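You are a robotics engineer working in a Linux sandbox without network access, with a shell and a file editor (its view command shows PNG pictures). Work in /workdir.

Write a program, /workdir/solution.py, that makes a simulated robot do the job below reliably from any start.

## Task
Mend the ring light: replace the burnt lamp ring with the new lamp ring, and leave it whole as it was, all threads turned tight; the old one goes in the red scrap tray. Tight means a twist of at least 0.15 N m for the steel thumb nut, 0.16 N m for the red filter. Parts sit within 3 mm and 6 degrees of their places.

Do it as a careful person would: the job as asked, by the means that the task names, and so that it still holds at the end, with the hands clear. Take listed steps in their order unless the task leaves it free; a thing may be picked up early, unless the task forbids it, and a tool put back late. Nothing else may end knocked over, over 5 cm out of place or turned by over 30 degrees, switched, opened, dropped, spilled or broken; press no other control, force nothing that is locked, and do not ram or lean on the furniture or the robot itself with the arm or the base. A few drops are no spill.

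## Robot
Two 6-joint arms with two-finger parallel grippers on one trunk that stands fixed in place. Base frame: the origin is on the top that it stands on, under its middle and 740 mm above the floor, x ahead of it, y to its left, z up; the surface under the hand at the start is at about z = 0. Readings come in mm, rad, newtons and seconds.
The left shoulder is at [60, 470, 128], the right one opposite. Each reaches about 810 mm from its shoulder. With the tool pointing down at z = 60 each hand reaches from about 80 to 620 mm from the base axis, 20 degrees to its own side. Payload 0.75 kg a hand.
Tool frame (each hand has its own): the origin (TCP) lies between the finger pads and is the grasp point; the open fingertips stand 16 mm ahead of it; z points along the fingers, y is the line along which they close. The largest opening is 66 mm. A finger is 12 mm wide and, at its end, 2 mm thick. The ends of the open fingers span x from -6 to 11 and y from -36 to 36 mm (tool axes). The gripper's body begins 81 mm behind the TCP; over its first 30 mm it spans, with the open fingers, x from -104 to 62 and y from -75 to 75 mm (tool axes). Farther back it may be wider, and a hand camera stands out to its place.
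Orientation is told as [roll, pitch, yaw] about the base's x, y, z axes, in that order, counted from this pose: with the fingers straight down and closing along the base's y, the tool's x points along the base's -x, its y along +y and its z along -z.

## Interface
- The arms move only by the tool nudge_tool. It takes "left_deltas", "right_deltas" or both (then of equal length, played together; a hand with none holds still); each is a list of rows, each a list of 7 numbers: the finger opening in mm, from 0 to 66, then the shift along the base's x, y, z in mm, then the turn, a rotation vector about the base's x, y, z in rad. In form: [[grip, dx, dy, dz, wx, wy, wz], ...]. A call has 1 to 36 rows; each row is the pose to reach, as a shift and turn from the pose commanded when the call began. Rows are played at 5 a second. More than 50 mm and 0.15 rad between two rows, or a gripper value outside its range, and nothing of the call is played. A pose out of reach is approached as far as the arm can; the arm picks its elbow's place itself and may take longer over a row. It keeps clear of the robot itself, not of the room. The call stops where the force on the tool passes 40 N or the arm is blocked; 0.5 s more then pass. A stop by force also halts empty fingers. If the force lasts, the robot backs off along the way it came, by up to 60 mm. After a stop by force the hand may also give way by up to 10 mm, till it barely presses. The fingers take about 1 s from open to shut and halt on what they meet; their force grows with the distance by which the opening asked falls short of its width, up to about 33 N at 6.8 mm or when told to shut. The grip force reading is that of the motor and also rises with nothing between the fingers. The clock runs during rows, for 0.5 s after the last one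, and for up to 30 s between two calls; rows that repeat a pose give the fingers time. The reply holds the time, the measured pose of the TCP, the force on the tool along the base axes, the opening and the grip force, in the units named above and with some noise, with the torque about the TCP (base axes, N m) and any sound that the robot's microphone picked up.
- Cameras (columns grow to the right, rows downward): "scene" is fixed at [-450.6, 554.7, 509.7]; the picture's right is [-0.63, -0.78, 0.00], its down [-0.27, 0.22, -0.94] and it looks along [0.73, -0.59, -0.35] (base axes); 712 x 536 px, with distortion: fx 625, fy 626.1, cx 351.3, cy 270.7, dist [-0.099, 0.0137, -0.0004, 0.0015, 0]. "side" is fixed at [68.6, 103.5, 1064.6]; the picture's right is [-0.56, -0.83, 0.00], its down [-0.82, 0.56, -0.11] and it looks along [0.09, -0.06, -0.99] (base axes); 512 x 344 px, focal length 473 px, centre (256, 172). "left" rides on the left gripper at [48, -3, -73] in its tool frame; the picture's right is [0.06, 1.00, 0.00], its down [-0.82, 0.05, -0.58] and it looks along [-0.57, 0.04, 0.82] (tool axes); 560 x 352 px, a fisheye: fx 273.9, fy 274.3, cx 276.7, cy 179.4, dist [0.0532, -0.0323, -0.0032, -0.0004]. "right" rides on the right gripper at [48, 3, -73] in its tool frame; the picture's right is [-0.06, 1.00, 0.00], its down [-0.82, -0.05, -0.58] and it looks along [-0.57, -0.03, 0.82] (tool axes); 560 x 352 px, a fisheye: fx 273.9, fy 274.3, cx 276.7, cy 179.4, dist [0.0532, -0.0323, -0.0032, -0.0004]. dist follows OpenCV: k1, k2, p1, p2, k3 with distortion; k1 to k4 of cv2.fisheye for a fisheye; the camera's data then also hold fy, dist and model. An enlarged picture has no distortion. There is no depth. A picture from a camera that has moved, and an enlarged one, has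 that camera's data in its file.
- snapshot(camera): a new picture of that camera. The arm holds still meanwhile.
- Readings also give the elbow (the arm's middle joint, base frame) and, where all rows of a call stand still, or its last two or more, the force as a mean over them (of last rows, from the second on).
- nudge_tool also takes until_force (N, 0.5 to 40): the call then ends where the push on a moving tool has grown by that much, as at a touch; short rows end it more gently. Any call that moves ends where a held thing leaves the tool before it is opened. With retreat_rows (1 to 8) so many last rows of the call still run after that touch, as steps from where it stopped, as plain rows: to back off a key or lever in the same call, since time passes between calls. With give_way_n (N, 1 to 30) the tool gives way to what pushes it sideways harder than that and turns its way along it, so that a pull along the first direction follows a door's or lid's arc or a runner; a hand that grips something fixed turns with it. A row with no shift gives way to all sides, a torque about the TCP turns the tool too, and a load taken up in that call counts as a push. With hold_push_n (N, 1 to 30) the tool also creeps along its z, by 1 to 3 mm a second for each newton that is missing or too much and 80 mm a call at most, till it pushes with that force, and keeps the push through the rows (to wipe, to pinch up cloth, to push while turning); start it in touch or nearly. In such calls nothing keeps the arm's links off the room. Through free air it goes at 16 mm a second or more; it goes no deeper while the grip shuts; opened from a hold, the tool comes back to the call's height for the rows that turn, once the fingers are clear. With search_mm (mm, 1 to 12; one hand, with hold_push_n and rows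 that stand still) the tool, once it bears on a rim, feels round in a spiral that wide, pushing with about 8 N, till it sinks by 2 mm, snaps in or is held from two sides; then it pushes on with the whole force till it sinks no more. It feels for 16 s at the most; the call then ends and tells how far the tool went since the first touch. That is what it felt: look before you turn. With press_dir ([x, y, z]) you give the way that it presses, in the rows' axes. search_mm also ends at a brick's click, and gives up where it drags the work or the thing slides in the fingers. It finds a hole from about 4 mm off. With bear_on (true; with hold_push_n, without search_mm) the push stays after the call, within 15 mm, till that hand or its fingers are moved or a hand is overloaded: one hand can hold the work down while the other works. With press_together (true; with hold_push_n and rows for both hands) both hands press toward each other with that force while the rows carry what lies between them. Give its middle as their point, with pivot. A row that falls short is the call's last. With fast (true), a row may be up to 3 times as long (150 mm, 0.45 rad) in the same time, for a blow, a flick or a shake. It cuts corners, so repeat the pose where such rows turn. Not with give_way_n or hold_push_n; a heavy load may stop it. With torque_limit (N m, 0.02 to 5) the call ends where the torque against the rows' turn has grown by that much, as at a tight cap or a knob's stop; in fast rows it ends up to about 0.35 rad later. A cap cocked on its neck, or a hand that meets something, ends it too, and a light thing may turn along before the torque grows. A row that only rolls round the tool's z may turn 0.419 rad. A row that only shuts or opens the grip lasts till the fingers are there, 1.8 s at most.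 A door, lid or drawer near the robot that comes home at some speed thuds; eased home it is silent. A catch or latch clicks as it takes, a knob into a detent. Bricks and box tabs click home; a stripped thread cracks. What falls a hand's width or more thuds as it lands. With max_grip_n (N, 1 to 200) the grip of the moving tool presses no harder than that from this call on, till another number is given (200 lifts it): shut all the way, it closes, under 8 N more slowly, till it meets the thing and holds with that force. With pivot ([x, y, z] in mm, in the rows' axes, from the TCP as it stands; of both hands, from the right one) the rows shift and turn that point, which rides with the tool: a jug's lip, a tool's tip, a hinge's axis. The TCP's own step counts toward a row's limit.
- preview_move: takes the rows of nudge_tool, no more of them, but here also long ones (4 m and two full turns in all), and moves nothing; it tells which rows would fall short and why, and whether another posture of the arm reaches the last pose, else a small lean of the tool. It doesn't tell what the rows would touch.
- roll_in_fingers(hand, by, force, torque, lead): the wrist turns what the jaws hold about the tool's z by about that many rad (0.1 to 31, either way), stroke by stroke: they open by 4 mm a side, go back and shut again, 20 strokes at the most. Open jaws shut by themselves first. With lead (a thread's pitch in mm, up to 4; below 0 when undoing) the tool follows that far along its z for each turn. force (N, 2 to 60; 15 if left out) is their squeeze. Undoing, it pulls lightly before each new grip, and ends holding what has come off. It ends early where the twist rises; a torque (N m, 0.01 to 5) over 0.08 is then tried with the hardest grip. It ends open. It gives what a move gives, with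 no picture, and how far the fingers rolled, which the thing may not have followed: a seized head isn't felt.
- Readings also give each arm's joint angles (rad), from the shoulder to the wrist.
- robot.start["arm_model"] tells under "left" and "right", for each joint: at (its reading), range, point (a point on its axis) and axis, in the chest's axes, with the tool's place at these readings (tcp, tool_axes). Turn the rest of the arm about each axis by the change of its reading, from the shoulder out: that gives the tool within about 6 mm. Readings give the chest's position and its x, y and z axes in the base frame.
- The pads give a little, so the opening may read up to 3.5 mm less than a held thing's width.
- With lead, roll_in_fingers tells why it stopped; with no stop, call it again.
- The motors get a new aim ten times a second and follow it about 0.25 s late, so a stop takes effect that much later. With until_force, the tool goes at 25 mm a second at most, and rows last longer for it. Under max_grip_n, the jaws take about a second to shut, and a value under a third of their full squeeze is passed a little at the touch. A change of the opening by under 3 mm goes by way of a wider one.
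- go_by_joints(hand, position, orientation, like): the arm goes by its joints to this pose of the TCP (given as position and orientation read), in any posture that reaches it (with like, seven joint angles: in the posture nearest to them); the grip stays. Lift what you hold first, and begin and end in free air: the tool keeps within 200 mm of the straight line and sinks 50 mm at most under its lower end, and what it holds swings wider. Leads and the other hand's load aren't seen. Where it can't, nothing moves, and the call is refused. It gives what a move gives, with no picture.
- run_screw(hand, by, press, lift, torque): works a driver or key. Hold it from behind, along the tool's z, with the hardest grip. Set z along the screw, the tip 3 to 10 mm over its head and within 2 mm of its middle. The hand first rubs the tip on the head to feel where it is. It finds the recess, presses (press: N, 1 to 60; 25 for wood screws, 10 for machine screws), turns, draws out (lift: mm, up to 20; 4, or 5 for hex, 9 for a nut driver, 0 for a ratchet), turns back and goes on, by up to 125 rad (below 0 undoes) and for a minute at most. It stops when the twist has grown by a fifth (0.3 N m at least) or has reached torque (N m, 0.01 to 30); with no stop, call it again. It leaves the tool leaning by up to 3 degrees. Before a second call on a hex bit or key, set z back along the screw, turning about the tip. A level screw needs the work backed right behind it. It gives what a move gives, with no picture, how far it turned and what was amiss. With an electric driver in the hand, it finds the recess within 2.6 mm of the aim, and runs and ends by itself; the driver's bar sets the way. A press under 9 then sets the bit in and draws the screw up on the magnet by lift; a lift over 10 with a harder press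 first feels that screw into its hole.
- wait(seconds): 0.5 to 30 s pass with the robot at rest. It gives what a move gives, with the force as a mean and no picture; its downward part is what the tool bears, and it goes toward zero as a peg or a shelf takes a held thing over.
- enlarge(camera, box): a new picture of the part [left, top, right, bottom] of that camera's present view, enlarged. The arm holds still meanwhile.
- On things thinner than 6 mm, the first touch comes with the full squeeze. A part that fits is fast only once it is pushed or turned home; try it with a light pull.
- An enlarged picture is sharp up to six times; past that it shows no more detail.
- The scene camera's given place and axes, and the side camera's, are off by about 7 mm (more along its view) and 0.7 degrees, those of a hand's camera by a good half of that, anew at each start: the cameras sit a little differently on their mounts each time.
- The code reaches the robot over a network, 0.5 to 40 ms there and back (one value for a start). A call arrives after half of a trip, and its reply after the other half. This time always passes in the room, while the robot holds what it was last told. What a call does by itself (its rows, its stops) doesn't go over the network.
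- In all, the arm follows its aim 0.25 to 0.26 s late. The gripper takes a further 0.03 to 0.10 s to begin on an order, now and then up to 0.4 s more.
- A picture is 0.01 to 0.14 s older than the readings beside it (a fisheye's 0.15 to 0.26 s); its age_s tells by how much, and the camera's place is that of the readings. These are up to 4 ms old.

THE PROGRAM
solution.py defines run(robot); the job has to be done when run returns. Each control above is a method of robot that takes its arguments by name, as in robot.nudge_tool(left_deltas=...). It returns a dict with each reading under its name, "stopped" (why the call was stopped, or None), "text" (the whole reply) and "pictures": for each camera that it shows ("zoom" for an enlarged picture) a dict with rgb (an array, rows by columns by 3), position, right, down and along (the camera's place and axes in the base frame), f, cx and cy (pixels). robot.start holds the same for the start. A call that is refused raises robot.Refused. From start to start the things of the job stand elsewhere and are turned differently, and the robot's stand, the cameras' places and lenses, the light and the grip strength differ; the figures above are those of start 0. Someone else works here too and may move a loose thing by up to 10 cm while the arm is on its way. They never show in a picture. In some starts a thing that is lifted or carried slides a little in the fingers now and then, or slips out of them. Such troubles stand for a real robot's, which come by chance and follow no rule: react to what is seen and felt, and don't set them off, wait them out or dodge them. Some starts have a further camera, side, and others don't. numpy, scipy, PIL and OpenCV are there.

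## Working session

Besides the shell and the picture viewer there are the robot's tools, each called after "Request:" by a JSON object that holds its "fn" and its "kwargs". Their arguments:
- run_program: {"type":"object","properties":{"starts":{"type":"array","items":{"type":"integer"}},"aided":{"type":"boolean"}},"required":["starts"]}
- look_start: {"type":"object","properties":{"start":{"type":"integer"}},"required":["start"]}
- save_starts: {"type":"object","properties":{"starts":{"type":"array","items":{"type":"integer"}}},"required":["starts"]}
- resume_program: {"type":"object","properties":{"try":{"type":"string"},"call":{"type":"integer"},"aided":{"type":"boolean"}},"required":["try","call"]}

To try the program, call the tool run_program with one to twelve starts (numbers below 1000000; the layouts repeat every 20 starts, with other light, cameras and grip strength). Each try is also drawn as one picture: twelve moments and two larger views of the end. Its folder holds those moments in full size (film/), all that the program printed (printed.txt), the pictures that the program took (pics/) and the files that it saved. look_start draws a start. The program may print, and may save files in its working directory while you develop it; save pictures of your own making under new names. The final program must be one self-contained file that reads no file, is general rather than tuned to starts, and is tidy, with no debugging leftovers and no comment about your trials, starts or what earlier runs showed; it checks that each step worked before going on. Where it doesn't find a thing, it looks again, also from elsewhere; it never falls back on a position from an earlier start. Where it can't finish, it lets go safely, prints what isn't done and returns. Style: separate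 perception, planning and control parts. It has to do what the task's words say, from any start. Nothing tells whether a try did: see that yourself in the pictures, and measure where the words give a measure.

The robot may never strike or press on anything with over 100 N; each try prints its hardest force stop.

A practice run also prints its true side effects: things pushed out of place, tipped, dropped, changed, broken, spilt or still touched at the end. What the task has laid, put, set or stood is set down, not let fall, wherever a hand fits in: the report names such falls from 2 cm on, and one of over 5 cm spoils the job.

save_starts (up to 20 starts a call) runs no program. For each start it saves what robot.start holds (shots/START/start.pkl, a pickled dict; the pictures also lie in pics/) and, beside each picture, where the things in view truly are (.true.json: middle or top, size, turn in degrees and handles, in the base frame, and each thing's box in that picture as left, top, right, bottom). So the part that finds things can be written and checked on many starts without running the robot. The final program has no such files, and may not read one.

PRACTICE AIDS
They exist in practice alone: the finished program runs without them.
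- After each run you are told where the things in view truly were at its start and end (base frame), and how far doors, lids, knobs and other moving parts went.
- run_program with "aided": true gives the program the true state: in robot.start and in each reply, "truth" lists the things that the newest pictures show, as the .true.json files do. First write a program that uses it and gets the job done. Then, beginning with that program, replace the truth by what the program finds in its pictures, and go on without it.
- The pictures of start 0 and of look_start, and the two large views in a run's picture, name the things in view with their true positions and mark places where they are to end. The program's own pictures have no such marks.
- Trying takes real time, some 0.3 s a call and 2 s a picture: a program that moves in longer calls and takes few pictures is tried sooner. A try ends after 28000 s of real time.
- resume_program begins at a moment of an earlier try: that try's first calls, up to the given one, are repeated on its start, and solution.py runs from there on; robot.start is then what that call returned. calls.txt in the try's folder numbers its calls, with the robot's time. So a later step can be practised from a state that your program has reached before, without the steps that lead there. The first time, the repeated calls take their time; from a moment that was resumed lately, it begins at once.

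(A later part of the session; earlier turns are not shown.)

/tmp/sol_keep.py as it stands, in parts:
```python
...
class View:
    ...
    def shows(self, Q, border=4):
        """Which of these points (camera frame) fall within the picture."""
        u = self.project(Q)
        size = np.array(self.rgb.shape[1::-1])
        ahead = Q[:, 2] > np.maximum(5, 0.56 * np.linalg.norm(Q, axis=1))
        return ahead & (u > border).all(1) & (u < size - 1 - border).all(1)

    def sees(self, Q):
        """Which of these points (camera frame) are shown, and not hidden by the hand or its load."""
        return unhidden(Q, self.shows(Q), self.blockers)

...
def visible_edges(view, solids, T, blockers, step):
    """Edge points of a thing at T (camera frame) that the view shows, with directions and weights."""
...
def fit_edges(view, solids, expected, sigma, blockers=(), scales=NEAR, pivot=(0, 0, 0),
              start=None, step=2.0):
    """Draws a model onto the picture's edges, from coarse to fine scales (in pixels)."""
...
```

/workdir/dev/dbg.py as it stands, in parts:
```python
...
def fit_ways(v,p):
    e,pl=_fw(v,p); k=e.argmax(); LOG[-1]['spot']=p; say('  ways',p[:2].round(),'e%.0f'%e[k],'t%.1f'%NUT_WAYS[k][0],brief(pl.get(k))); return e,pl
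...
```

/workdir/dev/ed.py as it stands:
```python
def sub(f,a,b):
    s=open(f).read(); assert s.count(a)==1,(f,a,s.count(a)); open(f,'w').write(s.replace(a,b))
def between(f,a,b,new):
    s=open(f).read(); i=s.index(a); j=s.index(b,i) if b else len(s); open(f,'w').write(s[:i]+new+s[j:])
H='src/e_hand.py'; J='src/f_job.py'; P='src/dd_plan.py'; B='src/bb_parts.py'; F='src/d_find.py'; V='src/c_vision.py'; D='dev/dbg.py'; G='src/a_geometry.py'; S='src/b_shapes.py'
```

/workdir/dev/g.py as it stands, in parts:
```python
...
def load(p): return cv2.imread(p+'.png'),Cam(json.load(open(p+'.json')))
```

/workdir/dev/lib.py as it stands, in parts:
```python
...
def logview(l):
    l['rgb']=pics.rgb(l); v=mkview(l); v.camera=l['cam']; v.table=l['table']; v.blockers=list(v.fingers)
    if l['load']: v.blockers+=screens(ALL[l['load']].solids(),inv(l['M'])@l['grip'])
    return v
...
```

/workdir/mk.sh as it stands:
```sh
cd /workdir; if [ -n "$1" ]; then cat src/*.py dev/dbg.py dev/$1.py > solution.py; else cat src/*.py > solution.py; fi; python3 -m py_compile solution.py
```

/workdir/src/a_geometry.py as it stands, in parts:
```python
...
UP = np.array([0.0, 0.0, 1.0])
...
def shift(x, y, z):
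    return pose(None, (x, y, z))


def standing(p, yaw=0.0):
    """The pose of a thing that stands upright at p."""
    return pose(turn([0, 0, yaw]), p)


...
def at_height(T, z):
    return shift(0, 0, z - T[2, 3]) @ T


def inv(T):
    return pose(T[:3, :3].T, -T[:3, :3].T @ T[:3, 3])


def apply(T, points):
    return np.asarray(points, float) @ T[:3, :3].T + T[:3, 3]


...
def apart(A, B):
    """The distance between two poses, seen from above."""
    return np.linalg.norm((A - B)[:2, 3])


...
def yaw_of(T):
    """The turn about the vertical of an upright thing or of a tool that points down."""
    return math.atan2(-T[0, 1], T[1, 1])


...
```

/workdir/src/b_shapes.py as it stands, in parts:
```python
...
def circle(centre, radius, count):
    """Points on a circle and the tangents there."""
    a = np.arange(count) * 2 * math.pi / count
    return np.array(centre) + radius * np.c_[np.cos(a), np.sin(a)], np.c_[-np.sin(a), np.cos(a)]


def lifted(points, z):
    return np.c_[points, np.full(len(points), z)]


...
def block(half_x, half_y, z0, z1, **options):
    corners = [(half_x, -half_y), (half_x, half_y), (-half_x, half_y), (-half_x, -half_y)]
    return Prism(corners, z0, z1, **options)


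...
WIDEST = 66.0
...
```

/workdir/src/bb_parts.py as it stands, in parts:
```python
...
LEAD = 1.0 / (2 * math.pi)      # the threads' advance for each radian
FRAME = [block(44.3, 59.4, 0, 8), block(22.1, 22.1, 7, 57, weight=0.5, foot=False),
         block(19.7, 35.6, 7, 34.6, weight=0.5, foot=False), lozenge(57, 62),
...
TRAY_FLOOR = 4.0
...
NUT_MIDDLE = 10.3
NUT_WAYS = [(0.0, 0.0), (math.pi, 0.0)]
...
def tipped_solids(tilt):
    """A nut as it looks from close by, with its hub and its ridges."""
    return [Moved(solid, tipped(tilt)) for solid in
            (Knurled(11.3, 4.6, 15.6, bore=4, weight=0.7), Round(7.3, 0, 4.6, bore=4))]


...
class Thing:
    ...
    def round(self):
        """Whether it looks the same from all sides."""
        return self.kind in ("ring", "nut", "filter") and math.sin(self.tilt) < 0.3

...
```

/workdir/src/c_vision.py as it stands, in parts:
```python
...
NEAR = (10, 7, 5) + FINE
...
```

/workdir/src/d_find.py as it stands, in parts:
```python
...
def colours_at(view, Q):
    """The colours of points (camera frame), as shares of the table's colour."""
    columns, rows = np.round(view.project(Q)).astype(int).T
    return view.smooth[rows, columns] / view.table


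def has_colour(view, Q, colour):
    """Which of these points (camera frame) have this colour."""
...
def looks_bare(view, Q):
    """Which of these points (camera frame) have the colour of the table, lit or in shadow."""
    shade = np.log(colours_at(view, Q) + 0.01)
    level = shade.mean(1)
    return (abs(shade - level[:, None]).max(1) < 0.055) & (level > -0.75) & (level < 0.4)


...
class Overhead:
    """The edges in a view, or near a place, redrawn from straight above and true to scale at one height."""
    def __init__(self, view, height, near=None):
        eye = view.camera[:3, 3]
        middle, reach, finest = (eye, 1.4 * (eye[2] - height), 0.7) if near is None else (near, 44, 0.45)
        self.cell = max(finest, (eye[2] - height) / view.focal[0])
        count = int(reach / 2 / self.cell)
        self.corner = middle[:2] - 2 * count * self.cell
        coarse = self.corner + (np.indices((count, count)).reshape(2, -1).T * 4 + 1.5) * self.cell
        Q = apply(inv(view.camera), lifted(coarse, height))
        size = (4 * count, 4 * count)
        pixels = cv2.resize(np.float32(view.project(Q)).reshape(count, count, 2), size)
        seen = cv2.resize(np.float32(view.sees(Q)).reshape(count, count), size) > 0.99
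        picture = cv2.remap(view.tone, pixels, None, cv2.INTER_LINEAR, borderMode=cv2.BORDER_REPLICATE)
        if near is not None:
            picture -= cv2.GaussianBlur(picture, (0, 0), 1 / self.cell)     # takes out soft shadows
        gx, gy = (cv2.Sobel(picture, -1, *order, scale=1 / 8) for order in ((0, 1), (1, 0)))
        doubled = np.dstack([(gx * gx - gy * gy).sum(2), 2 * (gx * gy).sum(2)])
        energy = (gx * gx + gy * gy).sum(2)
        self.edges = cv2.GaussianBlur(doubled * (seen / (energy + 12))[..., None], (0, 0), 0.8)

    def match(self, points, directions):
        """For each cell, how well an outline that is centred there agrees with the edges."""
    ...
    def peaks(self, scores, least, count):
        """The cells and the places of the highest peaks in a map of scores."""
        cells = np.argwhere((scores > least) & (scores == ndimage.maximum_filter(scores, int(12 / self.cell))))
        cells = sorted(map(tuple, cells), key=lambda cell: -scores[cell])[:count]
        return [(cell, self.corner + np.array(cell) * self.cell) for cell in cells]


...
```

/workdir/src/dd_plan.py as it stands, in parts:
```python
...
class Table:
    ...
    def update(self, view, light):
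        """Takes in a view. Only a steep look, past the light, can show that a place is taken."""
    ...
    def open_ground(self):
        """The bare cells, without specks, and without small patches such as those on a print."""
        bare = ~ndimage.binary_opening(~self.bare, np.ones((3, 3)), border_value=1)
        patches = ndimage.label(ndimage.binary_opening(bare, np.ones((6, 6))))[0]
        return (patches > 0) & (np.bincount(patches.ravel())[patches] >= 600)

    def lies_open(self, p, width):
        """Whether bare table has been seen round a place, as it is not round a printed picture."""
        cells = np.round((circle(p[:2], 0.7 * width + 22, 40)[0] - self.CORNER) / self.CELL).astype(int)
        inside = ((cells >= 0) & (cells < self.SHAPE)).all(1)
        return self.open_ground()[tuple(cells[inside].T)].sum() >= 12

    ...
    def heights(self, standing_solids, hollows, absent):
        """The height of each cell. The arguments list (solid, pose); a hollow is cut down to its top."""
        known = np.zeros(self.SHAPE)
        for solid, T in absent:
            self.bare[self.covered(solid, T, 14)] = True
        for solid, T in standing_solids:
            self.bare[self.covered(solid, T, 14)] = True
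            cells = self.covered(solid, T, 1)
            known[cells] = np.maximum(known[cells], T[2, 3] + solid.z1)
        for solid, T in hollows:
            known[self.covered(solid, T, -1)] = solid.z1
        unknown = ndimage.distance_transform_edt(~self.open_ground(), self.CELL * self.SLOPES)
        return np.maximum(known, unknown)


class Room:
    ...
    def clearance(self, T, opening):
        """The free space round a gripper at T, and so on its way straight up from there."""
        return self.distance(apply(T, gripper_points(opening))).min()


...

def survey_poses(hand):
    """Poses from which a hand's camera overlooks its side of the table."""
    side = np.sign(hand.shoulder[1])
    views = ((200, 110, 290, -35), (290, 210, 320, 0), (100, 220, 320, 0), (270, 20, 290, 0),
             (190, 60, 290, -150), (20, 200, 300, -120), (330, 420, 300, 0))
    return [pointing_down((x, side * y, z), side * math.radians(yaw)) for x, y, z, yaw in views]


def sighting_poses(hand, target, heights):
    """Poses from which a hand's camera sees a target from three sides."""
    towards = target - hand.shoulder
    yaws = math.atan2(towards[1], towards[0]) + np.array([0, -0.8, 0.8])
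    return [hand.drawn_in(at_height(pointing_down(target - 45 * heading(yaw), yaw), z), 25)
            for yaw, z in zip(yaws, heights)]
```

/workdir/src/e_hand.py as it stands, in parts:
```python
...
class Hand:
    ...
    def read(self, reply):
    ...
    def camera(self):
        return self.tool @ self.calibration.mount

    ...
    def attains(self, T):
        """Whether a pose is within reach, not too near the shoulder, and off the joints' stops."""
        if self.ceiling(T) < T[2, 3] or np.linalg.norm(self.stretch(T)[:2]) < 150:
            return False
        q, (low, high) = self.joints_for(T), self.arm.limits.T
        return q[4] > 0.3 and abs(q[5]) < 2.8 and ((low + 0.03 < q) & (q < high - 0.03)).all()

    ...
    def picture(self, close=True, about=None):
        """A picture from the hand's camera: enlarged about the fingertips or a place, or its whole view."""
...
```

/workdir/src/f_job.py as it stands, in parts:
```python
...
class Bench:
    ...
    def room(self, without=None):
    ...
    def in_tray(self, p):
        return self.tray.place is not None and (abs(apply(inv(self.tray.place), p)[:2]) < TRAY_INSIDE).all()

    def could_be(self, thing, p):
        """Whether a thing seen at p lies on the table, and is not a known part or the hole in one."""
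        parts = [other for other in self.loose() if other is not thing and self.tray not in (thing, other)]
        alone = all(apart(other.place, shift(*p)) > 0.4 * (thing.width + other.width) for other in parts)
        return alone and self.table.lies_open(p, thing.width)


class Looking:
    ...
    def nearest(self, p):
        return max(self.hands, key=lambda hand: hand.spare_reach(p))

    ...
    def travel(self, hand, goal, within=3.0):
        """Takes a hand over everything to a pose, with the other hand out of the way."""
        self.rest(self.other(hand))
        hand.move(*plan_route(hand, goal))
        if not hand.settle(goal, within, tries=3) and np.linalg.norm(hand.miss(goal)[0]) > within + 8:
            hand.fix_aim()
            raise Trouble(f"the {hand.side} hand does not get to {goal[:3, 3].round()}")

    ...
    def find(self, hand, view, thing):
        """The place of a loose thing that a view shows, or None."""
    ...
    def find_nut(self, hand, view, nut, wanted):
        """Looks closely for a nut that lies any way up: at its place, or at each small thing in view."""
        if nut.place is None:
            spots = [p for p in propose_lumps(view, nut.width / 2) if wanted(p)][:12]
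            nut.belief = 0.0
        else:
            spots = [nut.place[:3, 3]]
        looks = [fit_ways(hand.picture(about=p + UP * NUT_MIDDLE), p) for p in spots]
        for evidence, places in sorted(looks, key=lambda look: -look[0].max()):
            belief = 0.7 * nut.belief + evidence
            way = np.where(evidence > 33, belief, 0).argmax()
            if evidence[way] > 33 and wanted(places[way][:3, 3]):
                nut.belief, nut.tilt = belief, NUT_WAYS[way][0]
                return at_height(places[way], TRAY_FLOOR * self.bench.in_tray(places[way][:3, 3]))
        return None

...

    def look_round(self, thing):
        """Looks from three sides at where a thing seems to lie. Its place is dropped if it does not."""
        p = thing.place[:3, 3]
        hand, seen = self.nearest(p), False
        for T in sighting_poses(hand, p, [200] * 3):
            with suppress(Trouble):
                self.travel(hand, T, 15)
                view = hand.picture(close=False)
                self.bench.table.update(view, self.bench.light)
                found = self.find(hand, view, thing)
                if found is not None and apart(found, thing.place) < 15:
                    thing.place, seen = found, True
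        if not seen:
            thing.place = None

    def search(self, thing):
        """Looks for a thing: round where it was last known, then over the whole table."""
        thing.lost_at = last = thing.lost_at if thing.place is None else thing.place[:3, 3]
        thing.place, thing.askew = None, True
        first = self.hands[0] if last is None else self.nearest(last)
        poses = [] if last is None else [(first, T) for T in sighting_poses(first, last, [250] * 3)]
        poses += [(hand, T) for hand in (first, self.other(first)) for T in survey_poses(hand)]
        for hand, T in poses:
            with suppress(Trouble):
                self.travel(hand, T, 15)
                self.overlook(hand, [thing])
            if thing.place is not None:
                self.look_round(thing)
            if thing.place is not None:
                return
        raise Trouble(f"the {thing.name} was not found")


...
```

View /workdir/v/a.png

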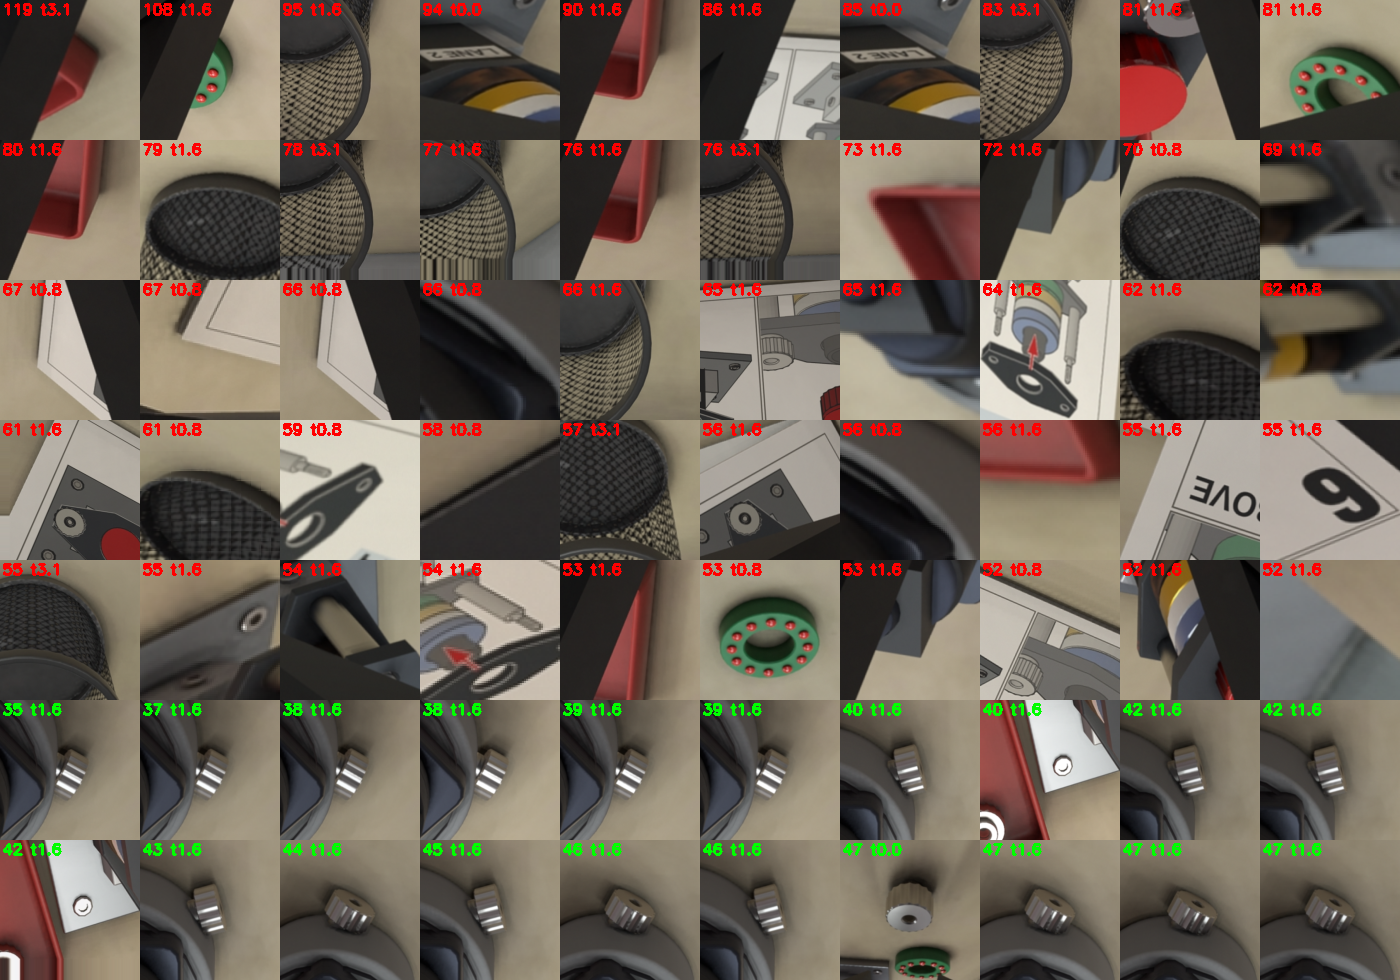

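```bash
cd /workdir; python3 - <<'E'
exec(open('dev/ed.py').read())
between(F,'def fit_ways','def beyond_outline','''def fit_ways(view, near):
    """For each way that a nut can lie near a place, the evidence in a close view and the nut's place.

    Each way's outline is slid over the picture, and the best ones are fitted.
    """
    eye, overhead, guesses = view.camera[:3, 3], Overhead(view, NUT_MIDDLE, near), []
    for way, (tilt, yaw) in enumerate(NUT_WAYS):
        T = standing(near, yaw)
        P, D, _ = visible_edges(view, tipped_solids(tilt), inv(view.camera) @ T, (), 1.0)
        if len(P) > 60:
            rays = apply(T, np.array([P, P + D])) - eye
            cast = (eye - near + rays * (NUT_MIDDLE - eye[2]) / rays[..., 2:])[..., :2]
            scores = overhead.match(cast[0], cast[1] - cast[0])
            cell, p = overhead.peaks(scores, -1, 1)[0]
            guesses.append((scores[cell] + (math.sin(tilt) < 0.3), way, standing((*p, 0), yaw)))
    evidence, places = np.zeros(len(NUT_WAYS)), {}
    for _, way, start in sorted(guesses, key=lambda guess: -guess[0])[:14]:
        tilt = NUT_WAYS[way][0]
        solids, sigma = tipped_solids(tilt), np.r_[0.02, 0.02, 0.01 + 0.2 * math.sin(tilt), 2, 2, 3]
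        fit = fit_edges(view, solids, inv(view.camera) @ start, sigma, view.blockers, NEAR[1:-2],
                        UP * NUT_MIDDLE, step=1.2)
        found = view.camera @ fit.T
        evidence[way] = (fit.score - 0.25) * visible_edges(view, solids, fit.T, view.blockers, 1.0)[2].sum()
        places[way] = standing((*found[:2, 3], 0), yaw_of(found))
    return evidence, places


''')
E
cat > dev/t55.py <<'E'
exec(open('/workdir/dev/lib.py').read())
rows=pickle.load(open('/tmp/rows.pkl','rb')); out=[]
for run,l,e,t,p,y,good in rows[int(sys.argv[1])::2]:
    v=logview(l); ev,pl=fit_ways(v,l['spot']); k=ev.argmax()
    if ev[k]<25: continue
    p=pl[k][:3,3]; o=Overhead(v,NUT_MIDDLE,p); m=np.linalg.norm(o.edges,axis=2); g=o.corner+np.indices(m.shape).transpose(1,2,0)*o.cell; r=np.linalg.norm(g-p[:2],axis=2)
    ring=m[(r>17)&(r<26)].mean(); inner=m[r<12].mean()
    Q=apply(inv(v.camera),lifted(np.concatenate([circle(p[:2],a,24)[0] for a in (4,6,8,10)]),NUT_MIDDLE)); Q=Q[v.shows(Q)]
    steel=has_colour(v,Q,'steel').mean(); br=np.median(colours_at(v,Q).mean(1))
    Q=apply(inv(v.camera),lifted(circle(p[:2],24,40)[0],NUT_MIDDLE)); Q=Q[v.sees(Q)]; bare=looks_bare(v,Q).sum()/40
    nuts=[np.array(u['centre']) for u in l['truth'] or [] if u['name']=='steel thumb nut' and u['centre'][2]<40]
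    good=any(np.linalg.norm(n[:2]-p[:2])<30 for n in nuts)
    out.append((good,ev[k],ring,inner,steel,br,bare,int(run.split('start')[1]),l['n'],NUT_WAYS[k][0]))
np.save('/tmp/f%s.npy'%sys.argv[1],out)
E
OMP_NUM_THREADS=1 python3 dev/t55.py 0 & OMP_NUM_THREADS=1 python3 dev/t55.py 1; wait; python3 - <<'E'
import numpy as np; np.set_printoptions(precision=2,suppress=True,linewidth=150)
A=np.r_[np.load('/tmp/f0.npy'),np.load('/tmp/f1.npy')]; T=A[A[:,0]>0]; F=A[A[:,0]==0]
print(len(T),len(F)); print('ev ring inner steel bright bare'); 
for X in (T,F): print(np.percentile(X[:,1:7],[0,5,25,50,75,95,100],axis=0))
sel=lambda X:(X[:,1]>33)&(X[:,4]>.5)&(X[:,5]>.33)&(X[:,2]<.25)
print(sel(T).mean(),sel(F).sum()); print(F[sel(F)][:,1:]); print(T[~sel(T)][:,1:])
E
```

```text
143 233
ev ring inner steel bright bare
[[ 34.74   0.01   0.23   0.76   0.34   0.  ]
 [ 40.33   0.01   0.25   0.87   0.43   0.1 ]
 [ 57.79   0.01   0.41   0.93   0.58   0.5 ]
 [ 72.4    0.02   0.51   1.     0.74   0.8 ]
 [ 93.98   0.13   0.58   1.     1.36   1.  ]
 [122.37   0.28   0.78   1.     1.65   1.  ]
 [125.82   0.36   0.79   1.     1.82   1.  ]]
[[25.11  0.    0.02  0.    0.09  0.  ]
 [28.24  0.04  0.07  0.    0.21  0.  ]
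 [34.49  0.11  0.23  0.92  0.3   0.03]
 [40.65  0.17  0.34  1.    0.51  0.33]
 [54.38  0.28  0.44  1.    0.71  0.42]
 [77.55  0.37  0.57  1.    1.13  0.6 ]
 [94.82  0.44  0.61  1.    1.4   0.75]]
0.916083916083916 66
[[ 33.82   0.22   0.35   1.     0.45   0.33   1.   119.     1.57]
 [ 57.49   0.16   0.39   1.     0.62   0.     1.   127.     1.57]
 [ 54.38   0.25   0.45   1.     0.53   0.     1.   250.     1.57]
 [ 37.81   0.21   0.42   1.     0.79   0.     1.   265.     0.79]
 [ 41.52   0.22   0.28   1.     1.15   0.33  10.   255.     0.79]
 [ 73.79   0.1    0.17   1.     0.53   0.    10.   711.     0.79]
 [ 44.27   0.16   0.38   0.96   1.14   0.     3.   182.     0.79]
 [ 33.52   0.22   0.24   1.     0.78   0.7    3.   206.     0.79]
 [ 35.92   0.22   0.27   1.     0.54   0.42   3.   235.     1.57]
 [ 66.96   0.13   0.22   1.     1.07   0.55   3.   249.     1.57]
 [ 65.28   0.15   0.36   1.     0.68   0.4    3.   317.     0.79]
 [ 47.33   0.17   0.35   1.     0.42   0.5    3.   363.     1.57]
 [ 40.48   0.22   0.35   0.99   1.1    0.23   3.   417.     0.79]
 [ 45.55   0.1    0.23   1.     0.56   0.38   3.   466.     1.57]
 [ 36.13   0.22   0.28   1.     0.57   0.42   3.   512.     1.57]
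 [ 34.49   0.1    0.18   1.     0.34   0.55   3.   536.     0.79]
 [ 48.65   0.17   0.34   1.     0.43   0.5    3.   652.     1.57]
 [ 46.21   0.17   0.36   1.     0.43   0.5    3.   661.     1.57]
 [ 34.34   0.17   0.29   1.     0.38   0.42   3.   684.     1.57]
 [ 42.61   0.17   0.29   1.     0.43   0.42   3.   687.     1.57]
 [ 36.78   0.14   0.2    1.     0.52   0.05   4.   239.     1.57]
 [ 36.85   0.08   0.15   1.     0.51   0.4    4.   245.     1.57]
 [ 37.67   0.08   0.16   1.     0.51   0.4    4.   247.     1.57]
 [ 56.1    0.15   0.53   1.     0.75   0.     4.   263.     0.79]
 [ 34.86   0.04   0.18   1.     0.54   0.4    6.   235.     1.57]
 [ 55.94   0.05   0.12   0.56   0.69   0.53   6.   328.     1.57]
 [ 52.42   0.11   0.32   1.     1.1    0.5    6.   422.     1.57]
 [ 37.13   0.14   0.26   1.     0.54   0.45   6.   493.     0.79]
 [ 36.77   0.14   0.24   1.     0.5    0.38   6.   498.     0.79]
 [ 39.9    0.03   0.07   1.     0.44   0.45   6.   557.     0.79]
 [ 57.37   0.22   0.45   1.     0.36   0.5    6.   591.     1.57]
 [ 38.67   0.23   0.58   0.94   1.38   0.25   7.   151.     1.57]
 [ 44.52   0.11   0.22   1.     0.49   0.07   7.   202.     0.79]
 [ 54.7    0.13   0.18   1.     0.52   0.2    7.   235.     1.57]
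 [ 57.94   0.16   0.37   1.     0.6    0.     1.   121.     1.57]
 [ 34.65   0.11   0.09   1.     0.75   0.07  10.   256.     0.79]
 [ 42.28   0.14   0.16   1.     1.01   0.6   10.   540.     1.57]
 [ 40.65   0.22   0.35   0.98   1.07   0.2    3.   129.     0.79]
 [ 36.76   0.11   0.35   1.     1.07   0.45   3.   151.     1.57]
 [ 35.07   0.13   0.36   0.98   1.06   0.12   3.   154.     0.79]
 [ 33.95   0.15   0.29   1.     0.53   0.38   3.   201.     1.57]
 [ 35.23   0.09   0.21   1.     0.78   0.62   3.   259.     1.57]
 [ 47.4    0.17   0.36   1.     0.45   0.5    3.   364.     1.57]
 [ 46.01   0.17   0.37   1.     0.44   0.5    3.   372.     1.57]
 [ 37.91   0.23   0.33   1.     1.16   0.23   3.   414.     0.79]
 [ 45.2    0.17   0.32   1.     1.17   0.57   3.   434.     1.57]
 [ 33.47   0.15   0.3    1.     0.53   0.38   3.   491.     1.57]
 [ 64.97   0.22   0.34   1.     0.49   0.38   3.   539.     1.57]
 [ 41.87   0.     0.02   1.     0.34   0.4    3.   558.     1.57]
 [ 46.13   0.17   0.37   1.     0.43   0.5    3.   653.     1.57]
 [ 50.25   0.21   0.32   0.97   0.41   0.23   3.   682.     1.57]
 [ 37.54   0.08   0.16   1.     0.47   0.4    4.   241.     1.57]
 [ 34.85   0.14   0.2    1.     0.53   0.05   4.   243.     1.57]
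 [ 37.32   0.21   0.29   1.     0.6    0.17   4.   290.     1.57]
 [ 42.33   0.     0.23   1.     1.05   0.53   6.   119.     1.57]
 [ 34.1    0.16   0.3    0.92   0.56   0.05   6.   230.     1.57]
 [ 59.51   0.19   0.34   1.     0.39   0.     6.   236.     0.79]
 [ 41.28   0.25   0.43   1.     0.48   0.38   6.   354.     1.57]
 [ 37.24   0.1    0.33   1.     0.45   0.55   6.   397.     0.79]
 [ 41.59   0.17   0.25   1.     0.47   0.15   6.   465.     1.57]
 [ 40.44   0.22   0.5    1.     0.46   0.42   6.   485.     3.14]
 [ 39.36   0.15   0.25   1.     0.5    0.38   6.   497.     0.79]
 [ 60.82   0.22   0.46   1.     0.36   0.57   6.   600.     1.57]
 [ 41.82   0.01   0.04   1.     0.48   0.35   7.   147.     1.57]
 [ 40.58   0.21   0.57   0.92   1.29   0.25   7.   152.     1.57]
 [ 49.82   0.13   0.19   1.     1.1    0.12   7.   232.     0.79]]
[[ 60.04   0.28   0.32   1.     0.74   0.33   1.   300.     0.  ]
 [ 60.97   0.27   0.32   1.     0.68   0.3    1.   309.     0.  ]
 [ 59.93   0.27   0.31   1.     0.66   0.3    1.   318.     0.  ]
 [ 61.47   0.27   0.32   1.     0.66   0.33   1.   327.     0.  ]
 [ 62.43   0.28   0.33   1.     0.78   0.33   1.   336.     0.  ]
 [ 62.45   0.28   0.33   1.     0.73   0.33   1.   345.     0.  ]
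 [ 81.29   0.34   0.53   1.     1.42   0.35   1.   294.     0.  ]
 [ 82.8    0.35   0.55   1.     1.57   0.35   1.   303.     0.  ]
 [ 82.72   0.35   0.55   1.     1.53   0.35   1.   312.     0.  ]
 [ 81.76   0.35   0.55   1.     1.52   0.35   1.   321.     0.  ]
 [ 78.89   0.35   0.55   1.     1.61   0.35   1.   330.     0.  ]
 [ 78.59   0.36   0.55   1.     1.61   0.35   1.   339.     0.  ]]
```

```bash
cd /workdir; python3 - <<'E'
s=open('dev/t55.py').read()
s=s.replace("    out.append((good,ev[k],ring,inner,steel,br,bare,","""    eye=v.camera[:3,3]; T=pl[k]; P,D,_=visible_edges(v,tipped_solids(NUT_WAYS[k][0]),inv(v.camera)@T,(),1.0)
    rays = apply(T, np.array([P, P + D])) - eye; cast = (eye - p + rays * (NUT_MIDDLE - eye[2]) / rays[..., 2:])[..., :2]
    sc=o.match(cast[0],cast[1]-cast[0]); steel=sc[r<3].max(); bare=sc[r<3].max()-sc[(r>6)&(r<20)].max()
    out.append((good,ev[k],ring,inner,steel,br,bare,""")
open('dev/t55.py','w').write(s)
E
OMP_NUM_THREADS=1 python3 dev/t55.py 0 & OMP_NUM_THREADS=1 python3 dev/t55.py 1; wait; python3 - <<'E'
import numpy as np; np.set_printoptions(precision=2,suppress=True,linewidth=150)
A=np.r_[np.load('/tmp/f0.npy'),np.load('/tmp/f1.npy')]; T=A[A[:,0]>0]; F=A[A[:,0]==0]
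print(len(T),len(F)); print('ev ring inner match bright peaky'); 
for X in (T,F): print(np.percentile(X[:,1:7],[0,5,25,50,75,95,100],axis=0))
for name,sel in dict(a=lambda X:(X[:,1]>33)&(X[:,4]>.15),b=lambda X:(X[:,1]>33)&(X[:,6]>.03),c=lambda X:(X[:,1]>33)&(X[:,4]-.4*X[:,2]>.12),d=lambda X:(X[:,1]>33)&(X[:,4]-.4*X[:,2]>.12)&(X[:,6]>.02)).items(): print(name,sel(T).mean(),sel(F).sum())
print(F[sel(F)][:,1:]); print(T[~sel(T)][:,1:])
E
```

```text
143 233
ev ring inner match bright peaky
[[ 34.74   0.01   0.23   0.25   0.34   0.05]
 [ 40.33   0.01   0.25   0.27   0.43   0.06]
 [ 57.79   0.01   0.41   0.34   0.58   0.13]
 [ 72.4    0.02   0.51   0.39   0.74   0.17]
 [ 93.98   0.13   0.58   0.45   1.36   0.24]
 [122.37   0.28   0.78   0.67   1.65   0.46]
 [125.82   0.36   0.79   0.86   1.82   0.62]]
[[25.11  0.    0.02 -0.02  0.09 -0.2 ]
 [28.24  0.04  0.07  0.07  0.21 -0.03]
 [34.49  0.11  0.23  0.17  0.3   0.  ]
 [40.65  0.17  0.34  0.22  0.51  0.01]
 [54.38  0.28  0.44  0.26  0.71  0.03]
 [77.55  0.37  0.57  0.36  1.13  0.06]
 [94.82  0.44  0.61  0.46  1.4   0.12]]
a 1.0 158
b 1.0 52
c 1.0 113
d 1.0 51
[[ 33.82   0.22   0.35   0.27   0.45   0.04   1.   119.     1.57]
 [ 57.49   0.16   0.39   0.38   0.62   0.07   1.   127.     1.57]
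 [ 54.38   0.25   0.45   0.41   0.53   0.05   1.   250.     1.57]
 [ 37.81   0.21   0.42   0.21   0.79   0.02   1.   265.     0.79]
 [ 53.18   0.26   0.32   0.24   0.65   0.04  10.   304.     1.57]
 [ 48.91   0.18   0.36   0.2    0.26   0.02   3.   179.     1.57]
 [ 44.27   0.16   0.38   0.24   1.14   0.04   3.   182.     0.79]
 [ 35.01   0.11   0.28   0.2    0.42   0.04   3.   373.     1.57]
 [ 65.27   0.26   0.61   0.4    0.86   0.04   3.   379.     1.57]
 [ 65.21   0.27   0.61   0.44   0.84   0.06   3.   397.     1.57]
 [ 62.24   0.13   0.34   0.23   0.14   0.05   3.   634.     0.79]
 [ 48.65   0.17   0.34   0.27   0.43   0.02   3.   652.     1.57]
 [ 34.34   0.17   0.29   0.26   0.38   0.06   3.   684.     1.57]
 [ 42.61   0.17   0.29   0.25   0.43   0.04   3.   687.     1.57]
 [ 91.84   0.3    0.5    0.28   0.51   0.02   3.   705.     1.57]
 [ 94.82   0.3    0.5    0.29   0.57   0.03   3.   723.     1.57]
 [ 51.8    0.04   0.2    0.2    0.68   0.02   6.   116.     1.57]
 [ 35.34   0.16   0.45   0.3    0.3    0.03   6.   304.     1.57]
 [ 40.72   0.26   0.49   0.3    0.68   0.05   6.   309.     1.57]
 [ 64.74   0.37   0.47   0.33   0.96   0.02   6.   451.     1.57]
 [ 39.9    0.03   0.07   0.18   0.44   0.03   6.   557.     0.79]
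 [ 47.64   0.26   0.52   0.34   0.57   0.07   7.   124.     1.57]
 [ 38.67   0.23   0.58   0.32   1.38   0.03   7.   151.     1.57]
 [ 44.52   0.11   0.22   0.25   0.49   0.07   7.   202.     0.79]
 [ 57.94   0.16   0.37   0.38   0.6    0.07   1.   121.     1.57]
 [ 60.04   0.1    0.39   0.19   0.27   0.03   1.   280.     0.79]
 [ 46.42   0.4    0.56   0.4    1.12   0.04   1.   285.     0.79]
 [ 55.45   0.29   0.6    0.37   0.29   0.02  10.   334.     1.57]
 [ 42.28   0.14   0.16   0.2    1.01   0.02  10.   540.     1.57]
 [ 40.14   0.11   0.25   0.18   0.28   0.03  10.   781.     1.57]
 [ 36.76   0.11   0.35   0.17   1.07   0.04   3.   151.     1.57]
 [ 63.28   0.31   0.45   0.46   0.58   0.1    3.   239.     1.57]
 [ 35.89   0.27   0.42   0.27   1.08   0.02   3.   285.     0.79]
 [ 39.42   0.04   0.14   0.21   0.33   0.02   3.   315.     1.57]
 [ 65.99   0.27   0.6    0.4    0.91   0.05   3.   388.     1.57]
 [ 33.47   0.15   0.3    0.19   0.53   0.02   3.   491.     1.57]
 [ 38.49   0.04   0.13   0.2    0.31   0.02   3.   604.     1.57]
 [ 40.7    0.17   0.35   0.2    0.09   0.04   3.   685.     0.79]
 [ 82.72   0.3    0.49   0.28   0.57   0.02   3.   696.     1.57]
 [ 37.32   0.21   0.29   0.35   0.6    0.03   4.   290.     1.57]
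 [ 42.33   0.     0.23   0.27   1.05   0.06   6.   119.     1.57]
 [ 59.51   0.19   0.34   0.23   0.39   0.05   6.   236.     0.79]
 [ 35.35   0.16   0.44   0.3    0.29   0.03   6.   303.     1.57]
 [ 67.43   0.29   0.42   0.28   0.81   0.04   6.   349.     1.57]
 [ 41.28   0.25   0.43   0.26   0.48   0.03   6.   354.     1.57]
 [ 37.24   0.1    0.33   0.23   0.45   0.06   6.   397.     0.79]
 [ 61.36   0.17   0.4    0.21   0.28   0.03   6.   440.     0.79]
 [ 39.72   0.39   0.42   0.28   1.07   0.05   6.   447.     0.79]
 [ 47.59   0.26   0.56   0.31   0.41   0.12   6.   515.     0.79]
 [ 40.58   0.21   0.57   0.32   1.29   0.03   7.   152.     1.57]
 [ 49.82   0.13   0.19   0.26   1.1    0.04   7.   232.     0.79]]
[]
```

```bash
cd /workdir; awk '$1>=156 && $1<=215' runs/029_start7/log.txt | grep -v " ways " | cut -c1-230 | head -50
```

```text
 156  276    find left thumb nut [-29.3  29.7   0. ]/6 tilt 1.57 [([280.0, -37.0, 12.0], 43.0, 180), ([360.0, -13.0, 125.0], -90.0, 0)]
 157  293    TEXT left hand out of reach, approached as far as the arm can: row 11 (row 11: the arm would meet the robot's body; short by 4.0 mm and 0.0 rad)
 157  293    travel left [-22.3  74.2 200. ]/-99 [-4.2 -1.6  5.1] 
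 159  293    find left thumb nut None tilt 1.57 [([280.0, -37.0, 12.0], 43.0, 180), ([360.0, -13.0, 125.0], -90.0, 0)]
 160  294    TEXT left hand out of reach, approached as far as the arm can: row 1 (row 1: the arm would meet the robot's body; short by 6.0 mm and 0.07 rad)
 161  295    TEXT left hand out of reach, approached as far as the arm can: row 2 (row 2: the arm would meet the robot's body; short by 4.0 mm and 0.105 rad)
 162  296    TEXT left hand out of reach, approached as far as the arm can: row 1 (row 1: the arm would meet the robot's body; short by 9.0 mm and 0.087 rad)
 163  297    TEXT left hand out of reach, approached as far as the arm can: row 1 (row 1: the arm would meet the robot's body; short by 10.0 mm and 0.105 rad)
 164  297    ! travel the left hand does not get to [  7.  56. 200.]
 165  300    TEXT left hand out of reach, approached as far as the arm can: row 8 (row 8: the arm would meet the robot's body; short by 3.0 mm and 0.052 rad)
 166  301    travel left [-56.3  65.7 200. ]/-53 [ 3.8 -1.   2.5] 
 168  301    find left thumb nut None tilt 1.57 [([280.0, -37.0, 12.0], 43.0, 180), ([360.0, -13.0, 125.0], -90.0, 0)]
 169  303    TEXT left hand out of reach, approached as far as the arm can: row 1 (row 1: the arm would meet the robot's body; short by 22.0 mm and 0.052 rad)
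 170  304    TEXT left hand out of reach, approached as far as the arm can: row 1 (row 1: the arm would meet the robot's body; short by 35.0 mm and 0.07 rad)
 171  304    TEXT left hand out of reach, approached as far as the arm can: row 1 (row 1: the arm would meet the robot's body; short by 34.0 mm and 0.07 rad)
 172  305    TEXT left hand out of reach, approached as far as the arm can: row 1 (row 1: the arm would meet the robot's body; short by 34.0 mm and 0.07 rad)
 173  306    ! travel the left hand does not get to [220.   9. 250.]
 174  306    TEXT left hand out of reach, approached as far as the arm can: row 1 (row 1: the arm would meet the robot's body; short by 43.0 mm and 0.052 rad)
 175  307    TEXT left hand out of reach, approached as far as the arm can: row 1 (row 1: the arm would meet the robot's body; short by 34.0 mm and 0.035 rad)
 176  308    TEXT left hand out of reach, approached as far as the arm can: row 1 (row 1: the arm would meet the robot's body; short by 36.0 mm and 0.035 rad)
 177  309    TEXT left hand out of reach, approached as far as the arm can: row 1 (row 1: the arm would meet the robot's body; short by 33.0 mm and 0.035 rad)
 178  310    ! travel the left hand does not get to [200. 110. 290.]
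 179  310    TEXT left hand out of reach, approached as far as the arm can: row 1 (row 1: the arm would meet the robot's body; short by 28.0 mm and 0.035 rad)
 183  317    ! travel the left hand does not get to [290. 210. 320.]
 188  324    ! travel the left hand does not get to [100. 220. 320.]
 193  334    ! travel the left hand does not get to [270.  20. 290.]
 197  343    travel left [190.  60. 290.]/-150 [  0.1  -1.  -19.6] 
 210  343    find left thumb nut [ 448.3 -220.7    0. ]/-127 tilt 1.57 [([280.0, -37.0, 12.0], 43.0, 180), ([360.0, -13.0, 125.0], -90.0, 0)]
 212  362    travel right [ 410.8 -245.7  200. ]/34 [0.8 0.  1.9] 
 214  362    find left thumb nut None tilt 1.57 [([280.0, -37.0, 12.0], 43.0, 180), ([360.0, -13.0, 125.0], -90.0, 0)]
 215  366    travel right [ 404.3 -211.3  200. ]/-12 [-0.2 -1.6  0. ] 
```

```bash
cd /workdir; grep -n -B14 -A6 "STOPPED" runs/029_start10/log.txt | grep -v " ways " | cut -c1-200; grep -h "find scrap\|red scrap" runs/029_start10/log.txt | head -3 | cut -c1-200; python3 - <<'E'
import sys; sys.path.insert(0,'dev'); import pics
last=None
for l in pics.load('029_start10'):
    t=[(u['centre'],u['yaw']) for u in l['truth'] or [] if u['name']=='scrap tray']
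    if t and t!=last: print(l['n'],t,l['cam'][:3,3].round()); last=t
E
```

```text
616- 674 1054    find right thumb nut [130.3 -49.3   0. ]/-53  [([210.0, 123.0, 125.0], -90.0, 0), ([142.0, -40.0, 8.0], 94.0, 0)]
617- 674 1054    lower_to [130. -50.   0.]/-53 True
618- 674 1054   > pick_up left right thumb nut
619- 679 1075    travel left [128.1 -51.   62. ]/-143 [-1.5 -1.9 -2.2] 
620- 681 1076    find right thumb nut [127.9 -50.1   0. ]/-53  [([210.0, 123.0, 125.0], -90.0, 0), ([142.0, -40.0, 8.0], 94.0, 0)]
621- 683 1079    travel left [125.7 -51.8  40.8]/-143 [-0.4 -0.2 -0.4] 
622- 684 1079    find right thumb nut [127.7 -50.    0. ]/-53  [([210.0, 123.0, 125.0], -90.0, 0), ([142.0, -40.0, 8.0], 94.0, 0)]
623- 685 1081    settle 1.2 True [ 0.4 -0.7 -0.1]
624- 687 1083    push [ 0.1 -0.7 -0.5] [125.  -50.3  54.5] yaw -143 w 22.8 F [ 0.1 -1.4 -0.3] tw -0.05
625- 688 1083    grip [-0.   0.   0.   0.   0.4  2.8] w 22.8 at [127.6 -48.4  38.4] [([210.0, 123.0, 125.0], -90.0, 0), ([140.0, -39.0, 45.0], 94.0, 0)]
626- 688 1083  > park left [left]
627- 689 1091   travel left [293.2 192.5 170. ]/-33 [-3.7  3.  -0.6] 
628- 691 1093   travel left [252.7 218.3  62. ]/-33 [-2.2  0.9 -0.1] 
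629- 692 1093   grip [-0.  -0.   0.   0.   0.7  2.7] w 22.9 at [252.  219.3  45.9] [([210.0, 123.0, 125.0], -90.0, 0), ([256.0, 232.0, 14.0], -165.0, 1)]
630: 693 1094   STOPPED stopped in row 3 (left hand): the held thing left the tool; the commanded pose is now the  [0.7, -1.0, -4.0] [2.1, 0.4, 0.0] [254.8, 227.3, 47.9] [306.7, -432.0, 266.2]
631- 693 1094   ! move stopped in row 3 (left hand): the held thing left the tool; the commanded pose is now the measured one
632- 693 1094  > clear_hands
633- 695 1098   push [ 2.5  5.8 -9.1] [247.4 210.6 179.1] yaw -33 w 14.2 F [ 0.3  0.2 -0.4] tw -0.03
634- 695 1098  > locate right thumb nut
635- 699 1105   travel left [200.1  25.1 170. ]/-93 [ 1.   0.4 -2.4] 
636- 701 1107   sight 0.77 [ 0.1 -0.1  0.1 -0.4  0.5 -0.1]
  15   35   find scrap tray [234.  -68.6   0. ]/22  [([246.0, -56.0, 14.0], -66.0, 0)]
  30   72   find scrap tray [231.8 -67.5   0. ]/21  [([246.0, -56.0, 14.0], -66.0, 0)]
  32   75   find scrap tray [235.  -65.9   0. ]/21  [([246.0, -56.0, 14.0], -66.0, 0)]
5 [([246.0, -56.0, 14.0], -66.0)] [159. 135. 357.]
529 [([239.0, -66.0, 14.0], -63.0)] [285.  89. 236.]
```

```bash
cd /workdir; python3 - <<'E'
exec(open('dev/ed.py').read())
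between(F,'def fit_ways','    evidence, places = np.zeros','''def slide_outline(view, overhead, solids, T):
    """Slides a thing's outline, as seen at T, over an overhead view.

    Returns how well it agrees at best, and where. A place that does not stand out counts for nothing.
    """
    eye = view.camera[:3, 3]
    P, D, _ = visible_edges(view, solids, inv(view.camera) @ T, (), 1.0)
    if len(P) < 60:
        return 0.0, T
    rays = apply(T, np.array([P, P + D])) - eye
    cast = (eye - T[:3, 3] + rays * (overhead.height - eye[2]) / rays[..., 2:])[..., :2]
    scores = overhead.match(cast[0], cast[1] - cast[0])
    cell, p = overhead.peaks(scores, -1, 1)[0]
    away = np.hypot(*(np.indices(scores.shape).T - cell).T) * overhead.cell
    stands_out = scores[cell] - scores[(away > 6) & (away < 20)].max() > 0.035
    return scores[cell] * stands_out, standing((*p, T[2, 3]), yaw_of(T))


def fit_ways(view, near):
    """For each way that a nut can lie near a place, the evidence in a close view and the nut's place."""
    overhead, guesses = Overhead(view, near[2] + NUT_MIDDLE, near), []
    for way, (tilt, yaw) in enumerate(NUT_WAYS):
        score, start = slide_outline(view, overhead, tipped_solids(tilt), standing(near, yaw))
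        if score > 0.22:
            guesses.append((score + (math.sin(tilt) < 0.3), way, start))
''')
sub(F,"places[way] = standing((*found[:2, 3], 0), yaw_of(found))","places[way] = standing((*found[:2, 3], near[2]), yaw_of(found))")
sub(F,"        self.cell = max(finest,","        self.height, self.cell = height, max(finest,")
sub(P,'''        unknown = ndimage.distance_transform_edt(~self.open_ground(), self.CELL * self.SLOPES)
''','''        ground = self.open_ground()
        unknown = ndimage.distance_transform_edt(~ground, self.CELL * self.SLOPES)
        unknown[np.flatnonzero(ground.any(1))[-1] - 5:] = 1000      # a wall may stand behind the table
''')
sub(P,'''sees a target from three sides."""''','''sees a target from several sides, one for each height."""''')
sub(P,"np.array([0, -0.8, 0.8])","np.array([0, -0.8, 0.8, -1.6, 1.6])")
sub(P,'''def survey_poses(hand):''','''def plan_looks(hand, room, target, height):
    """Up to three poses, with room round the hand, from which its camera sees a target."""
    poses = sighting_poses(hand, target, [height] * 5)
    return [T for T in poses if hand.attains(T) and room.clearance(T, WIDEST) > 12][:3]


def survey_poses(hand):''')
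sub(J,'''    def could_be(self''','''    def level(self, p):
        """The height of what a thing that lies at p rests on."""
        on_plate = (abs(apply(inv(self.light), p)[:2]) < PLATE[:2]).all()
        return PLATE[2] if on_plate else TRAY_FLOOR * self.in_tray(p)

    def could_be(self''')
sub(J,'''        """Whether a thing seen at p lies on the table, and is not a known part or the hole in one."""''','''        """Whether a thing seen at p lies on the table near the light, and is not part of a known thing."""''')
sub(J,"return alone and self.table.lies_open(p, thing.width)","return alone and apart(self.light, shift(*p)) < 430 and self.table.lies_open(p, thing.width)")
sub(S,"FRAME = [block(44.3, 59.4, 0, 8),","PLATE = (44.3, 59.4, 8.0)       # the base plate's half widths and its height\nFRAME = [block(*PLATE[:2], 0, PLATE[2]),")
sub(J,"return at_height(places[way], TRAY_FLOOR * self.bench.in_tray(places[way][:3, 3]))","return at_height(places[way], self.bench.level(places[way][:3, 3]))")
between(J,'    def look_round','    def search','''    def look_round(self, thing):
        """Looks from several sides at where a thing seems to lie. Its place is dropped if it does not."""
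        p = thing.place[:3, 3]
        hand, seen = self.nearest(p), 0
        poses = plan_looks(hand, self.bench.room(thing), p, 200)
        for T in poses:
            with suppress(Trouble):
                self.travel(hand, T, 15)
                view = hand.picture(close=False)
                self.bench.table.update(view, self.bench.light)
                found = self.find(hand, view, thing)
                if found is not None and apart(found, thing.place) < 25:
                    thing.place, seen = found, seen + 1
        if seen <= (len(poses) // 2 if thing.kind == "nut" else 0):
            thing.place = None

''')
sub(J,"for T in sighting_poses(first, last, [250] * 3)]","for T in plan_looks(first, self.bench.room(), last, 250)]")
E
sed -n '/^class Table/,/^class Room/p' src/dd_plan.py | grep -n "self.bare\[" ; sh mk.sh e10; cat > dev/t56.py <<'E'
exec(open('/workdir/dev/lib.py').read())
rows=pickle.load(open('/tmp/rows.pkl','rb')); T=[];F=[]
for run,l,e,t,p,y,good in rows[int(sys.argv[1])::2]:
    v=logview(l); ev,pl=fit_ways(v,l['spot']); (T if good else F).append(int(ev.max()))
print(sorted(T)[:20],len(T)); print([f for f in sorted(F) if f>33],len(F))
E
OMP_NUM_THREADS=1 python3 dev/t56.py 0 & OMP_NUM_THREADS=1 python3 dev/t56.py 1; wait
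```

```text
49:            self.bare[self.covered(solid, T, 14)] = True
51:            self.bare[self.covered(solid, T, 14)] = True
[0, 0, 13, 27, 29, 36, 43, 44, 44, 45, 46, 46, 47, 48, 49, 49, 53, 53, 56, 56] 75
[34, 36, 37, 37, 37, 38, 38, 39, 39, 39, 39, 39, 42, 44, 47, 48, 49, 52, 54, 57, 59, 61, 63, 65, 74, 80, 87] 128
[27, 31, 38, 38, 40, 43, 44, 47, 47, 47, 47, 49, 50, 54, 54, 56, 57, 58, 58, 58] 70
[34, 34, 34, 35, 35, 36, 36, 37, 37, 40, 40, 40, 40, 42, 42, 42, 44, 47, 47, 48, 48, 52, 52, 53, 54, 55, 56, 62, 62, 65, 65, 78, 80, 91] 133Traceback (most recent call last):
  File "<stdin>", line 52, in <module>
  File "<string>", line 2, in sub
AssertionError: ('src/b_shapes.py', 'FRAME = [block(44.3, 59.4, 0, 8),', 0)
```

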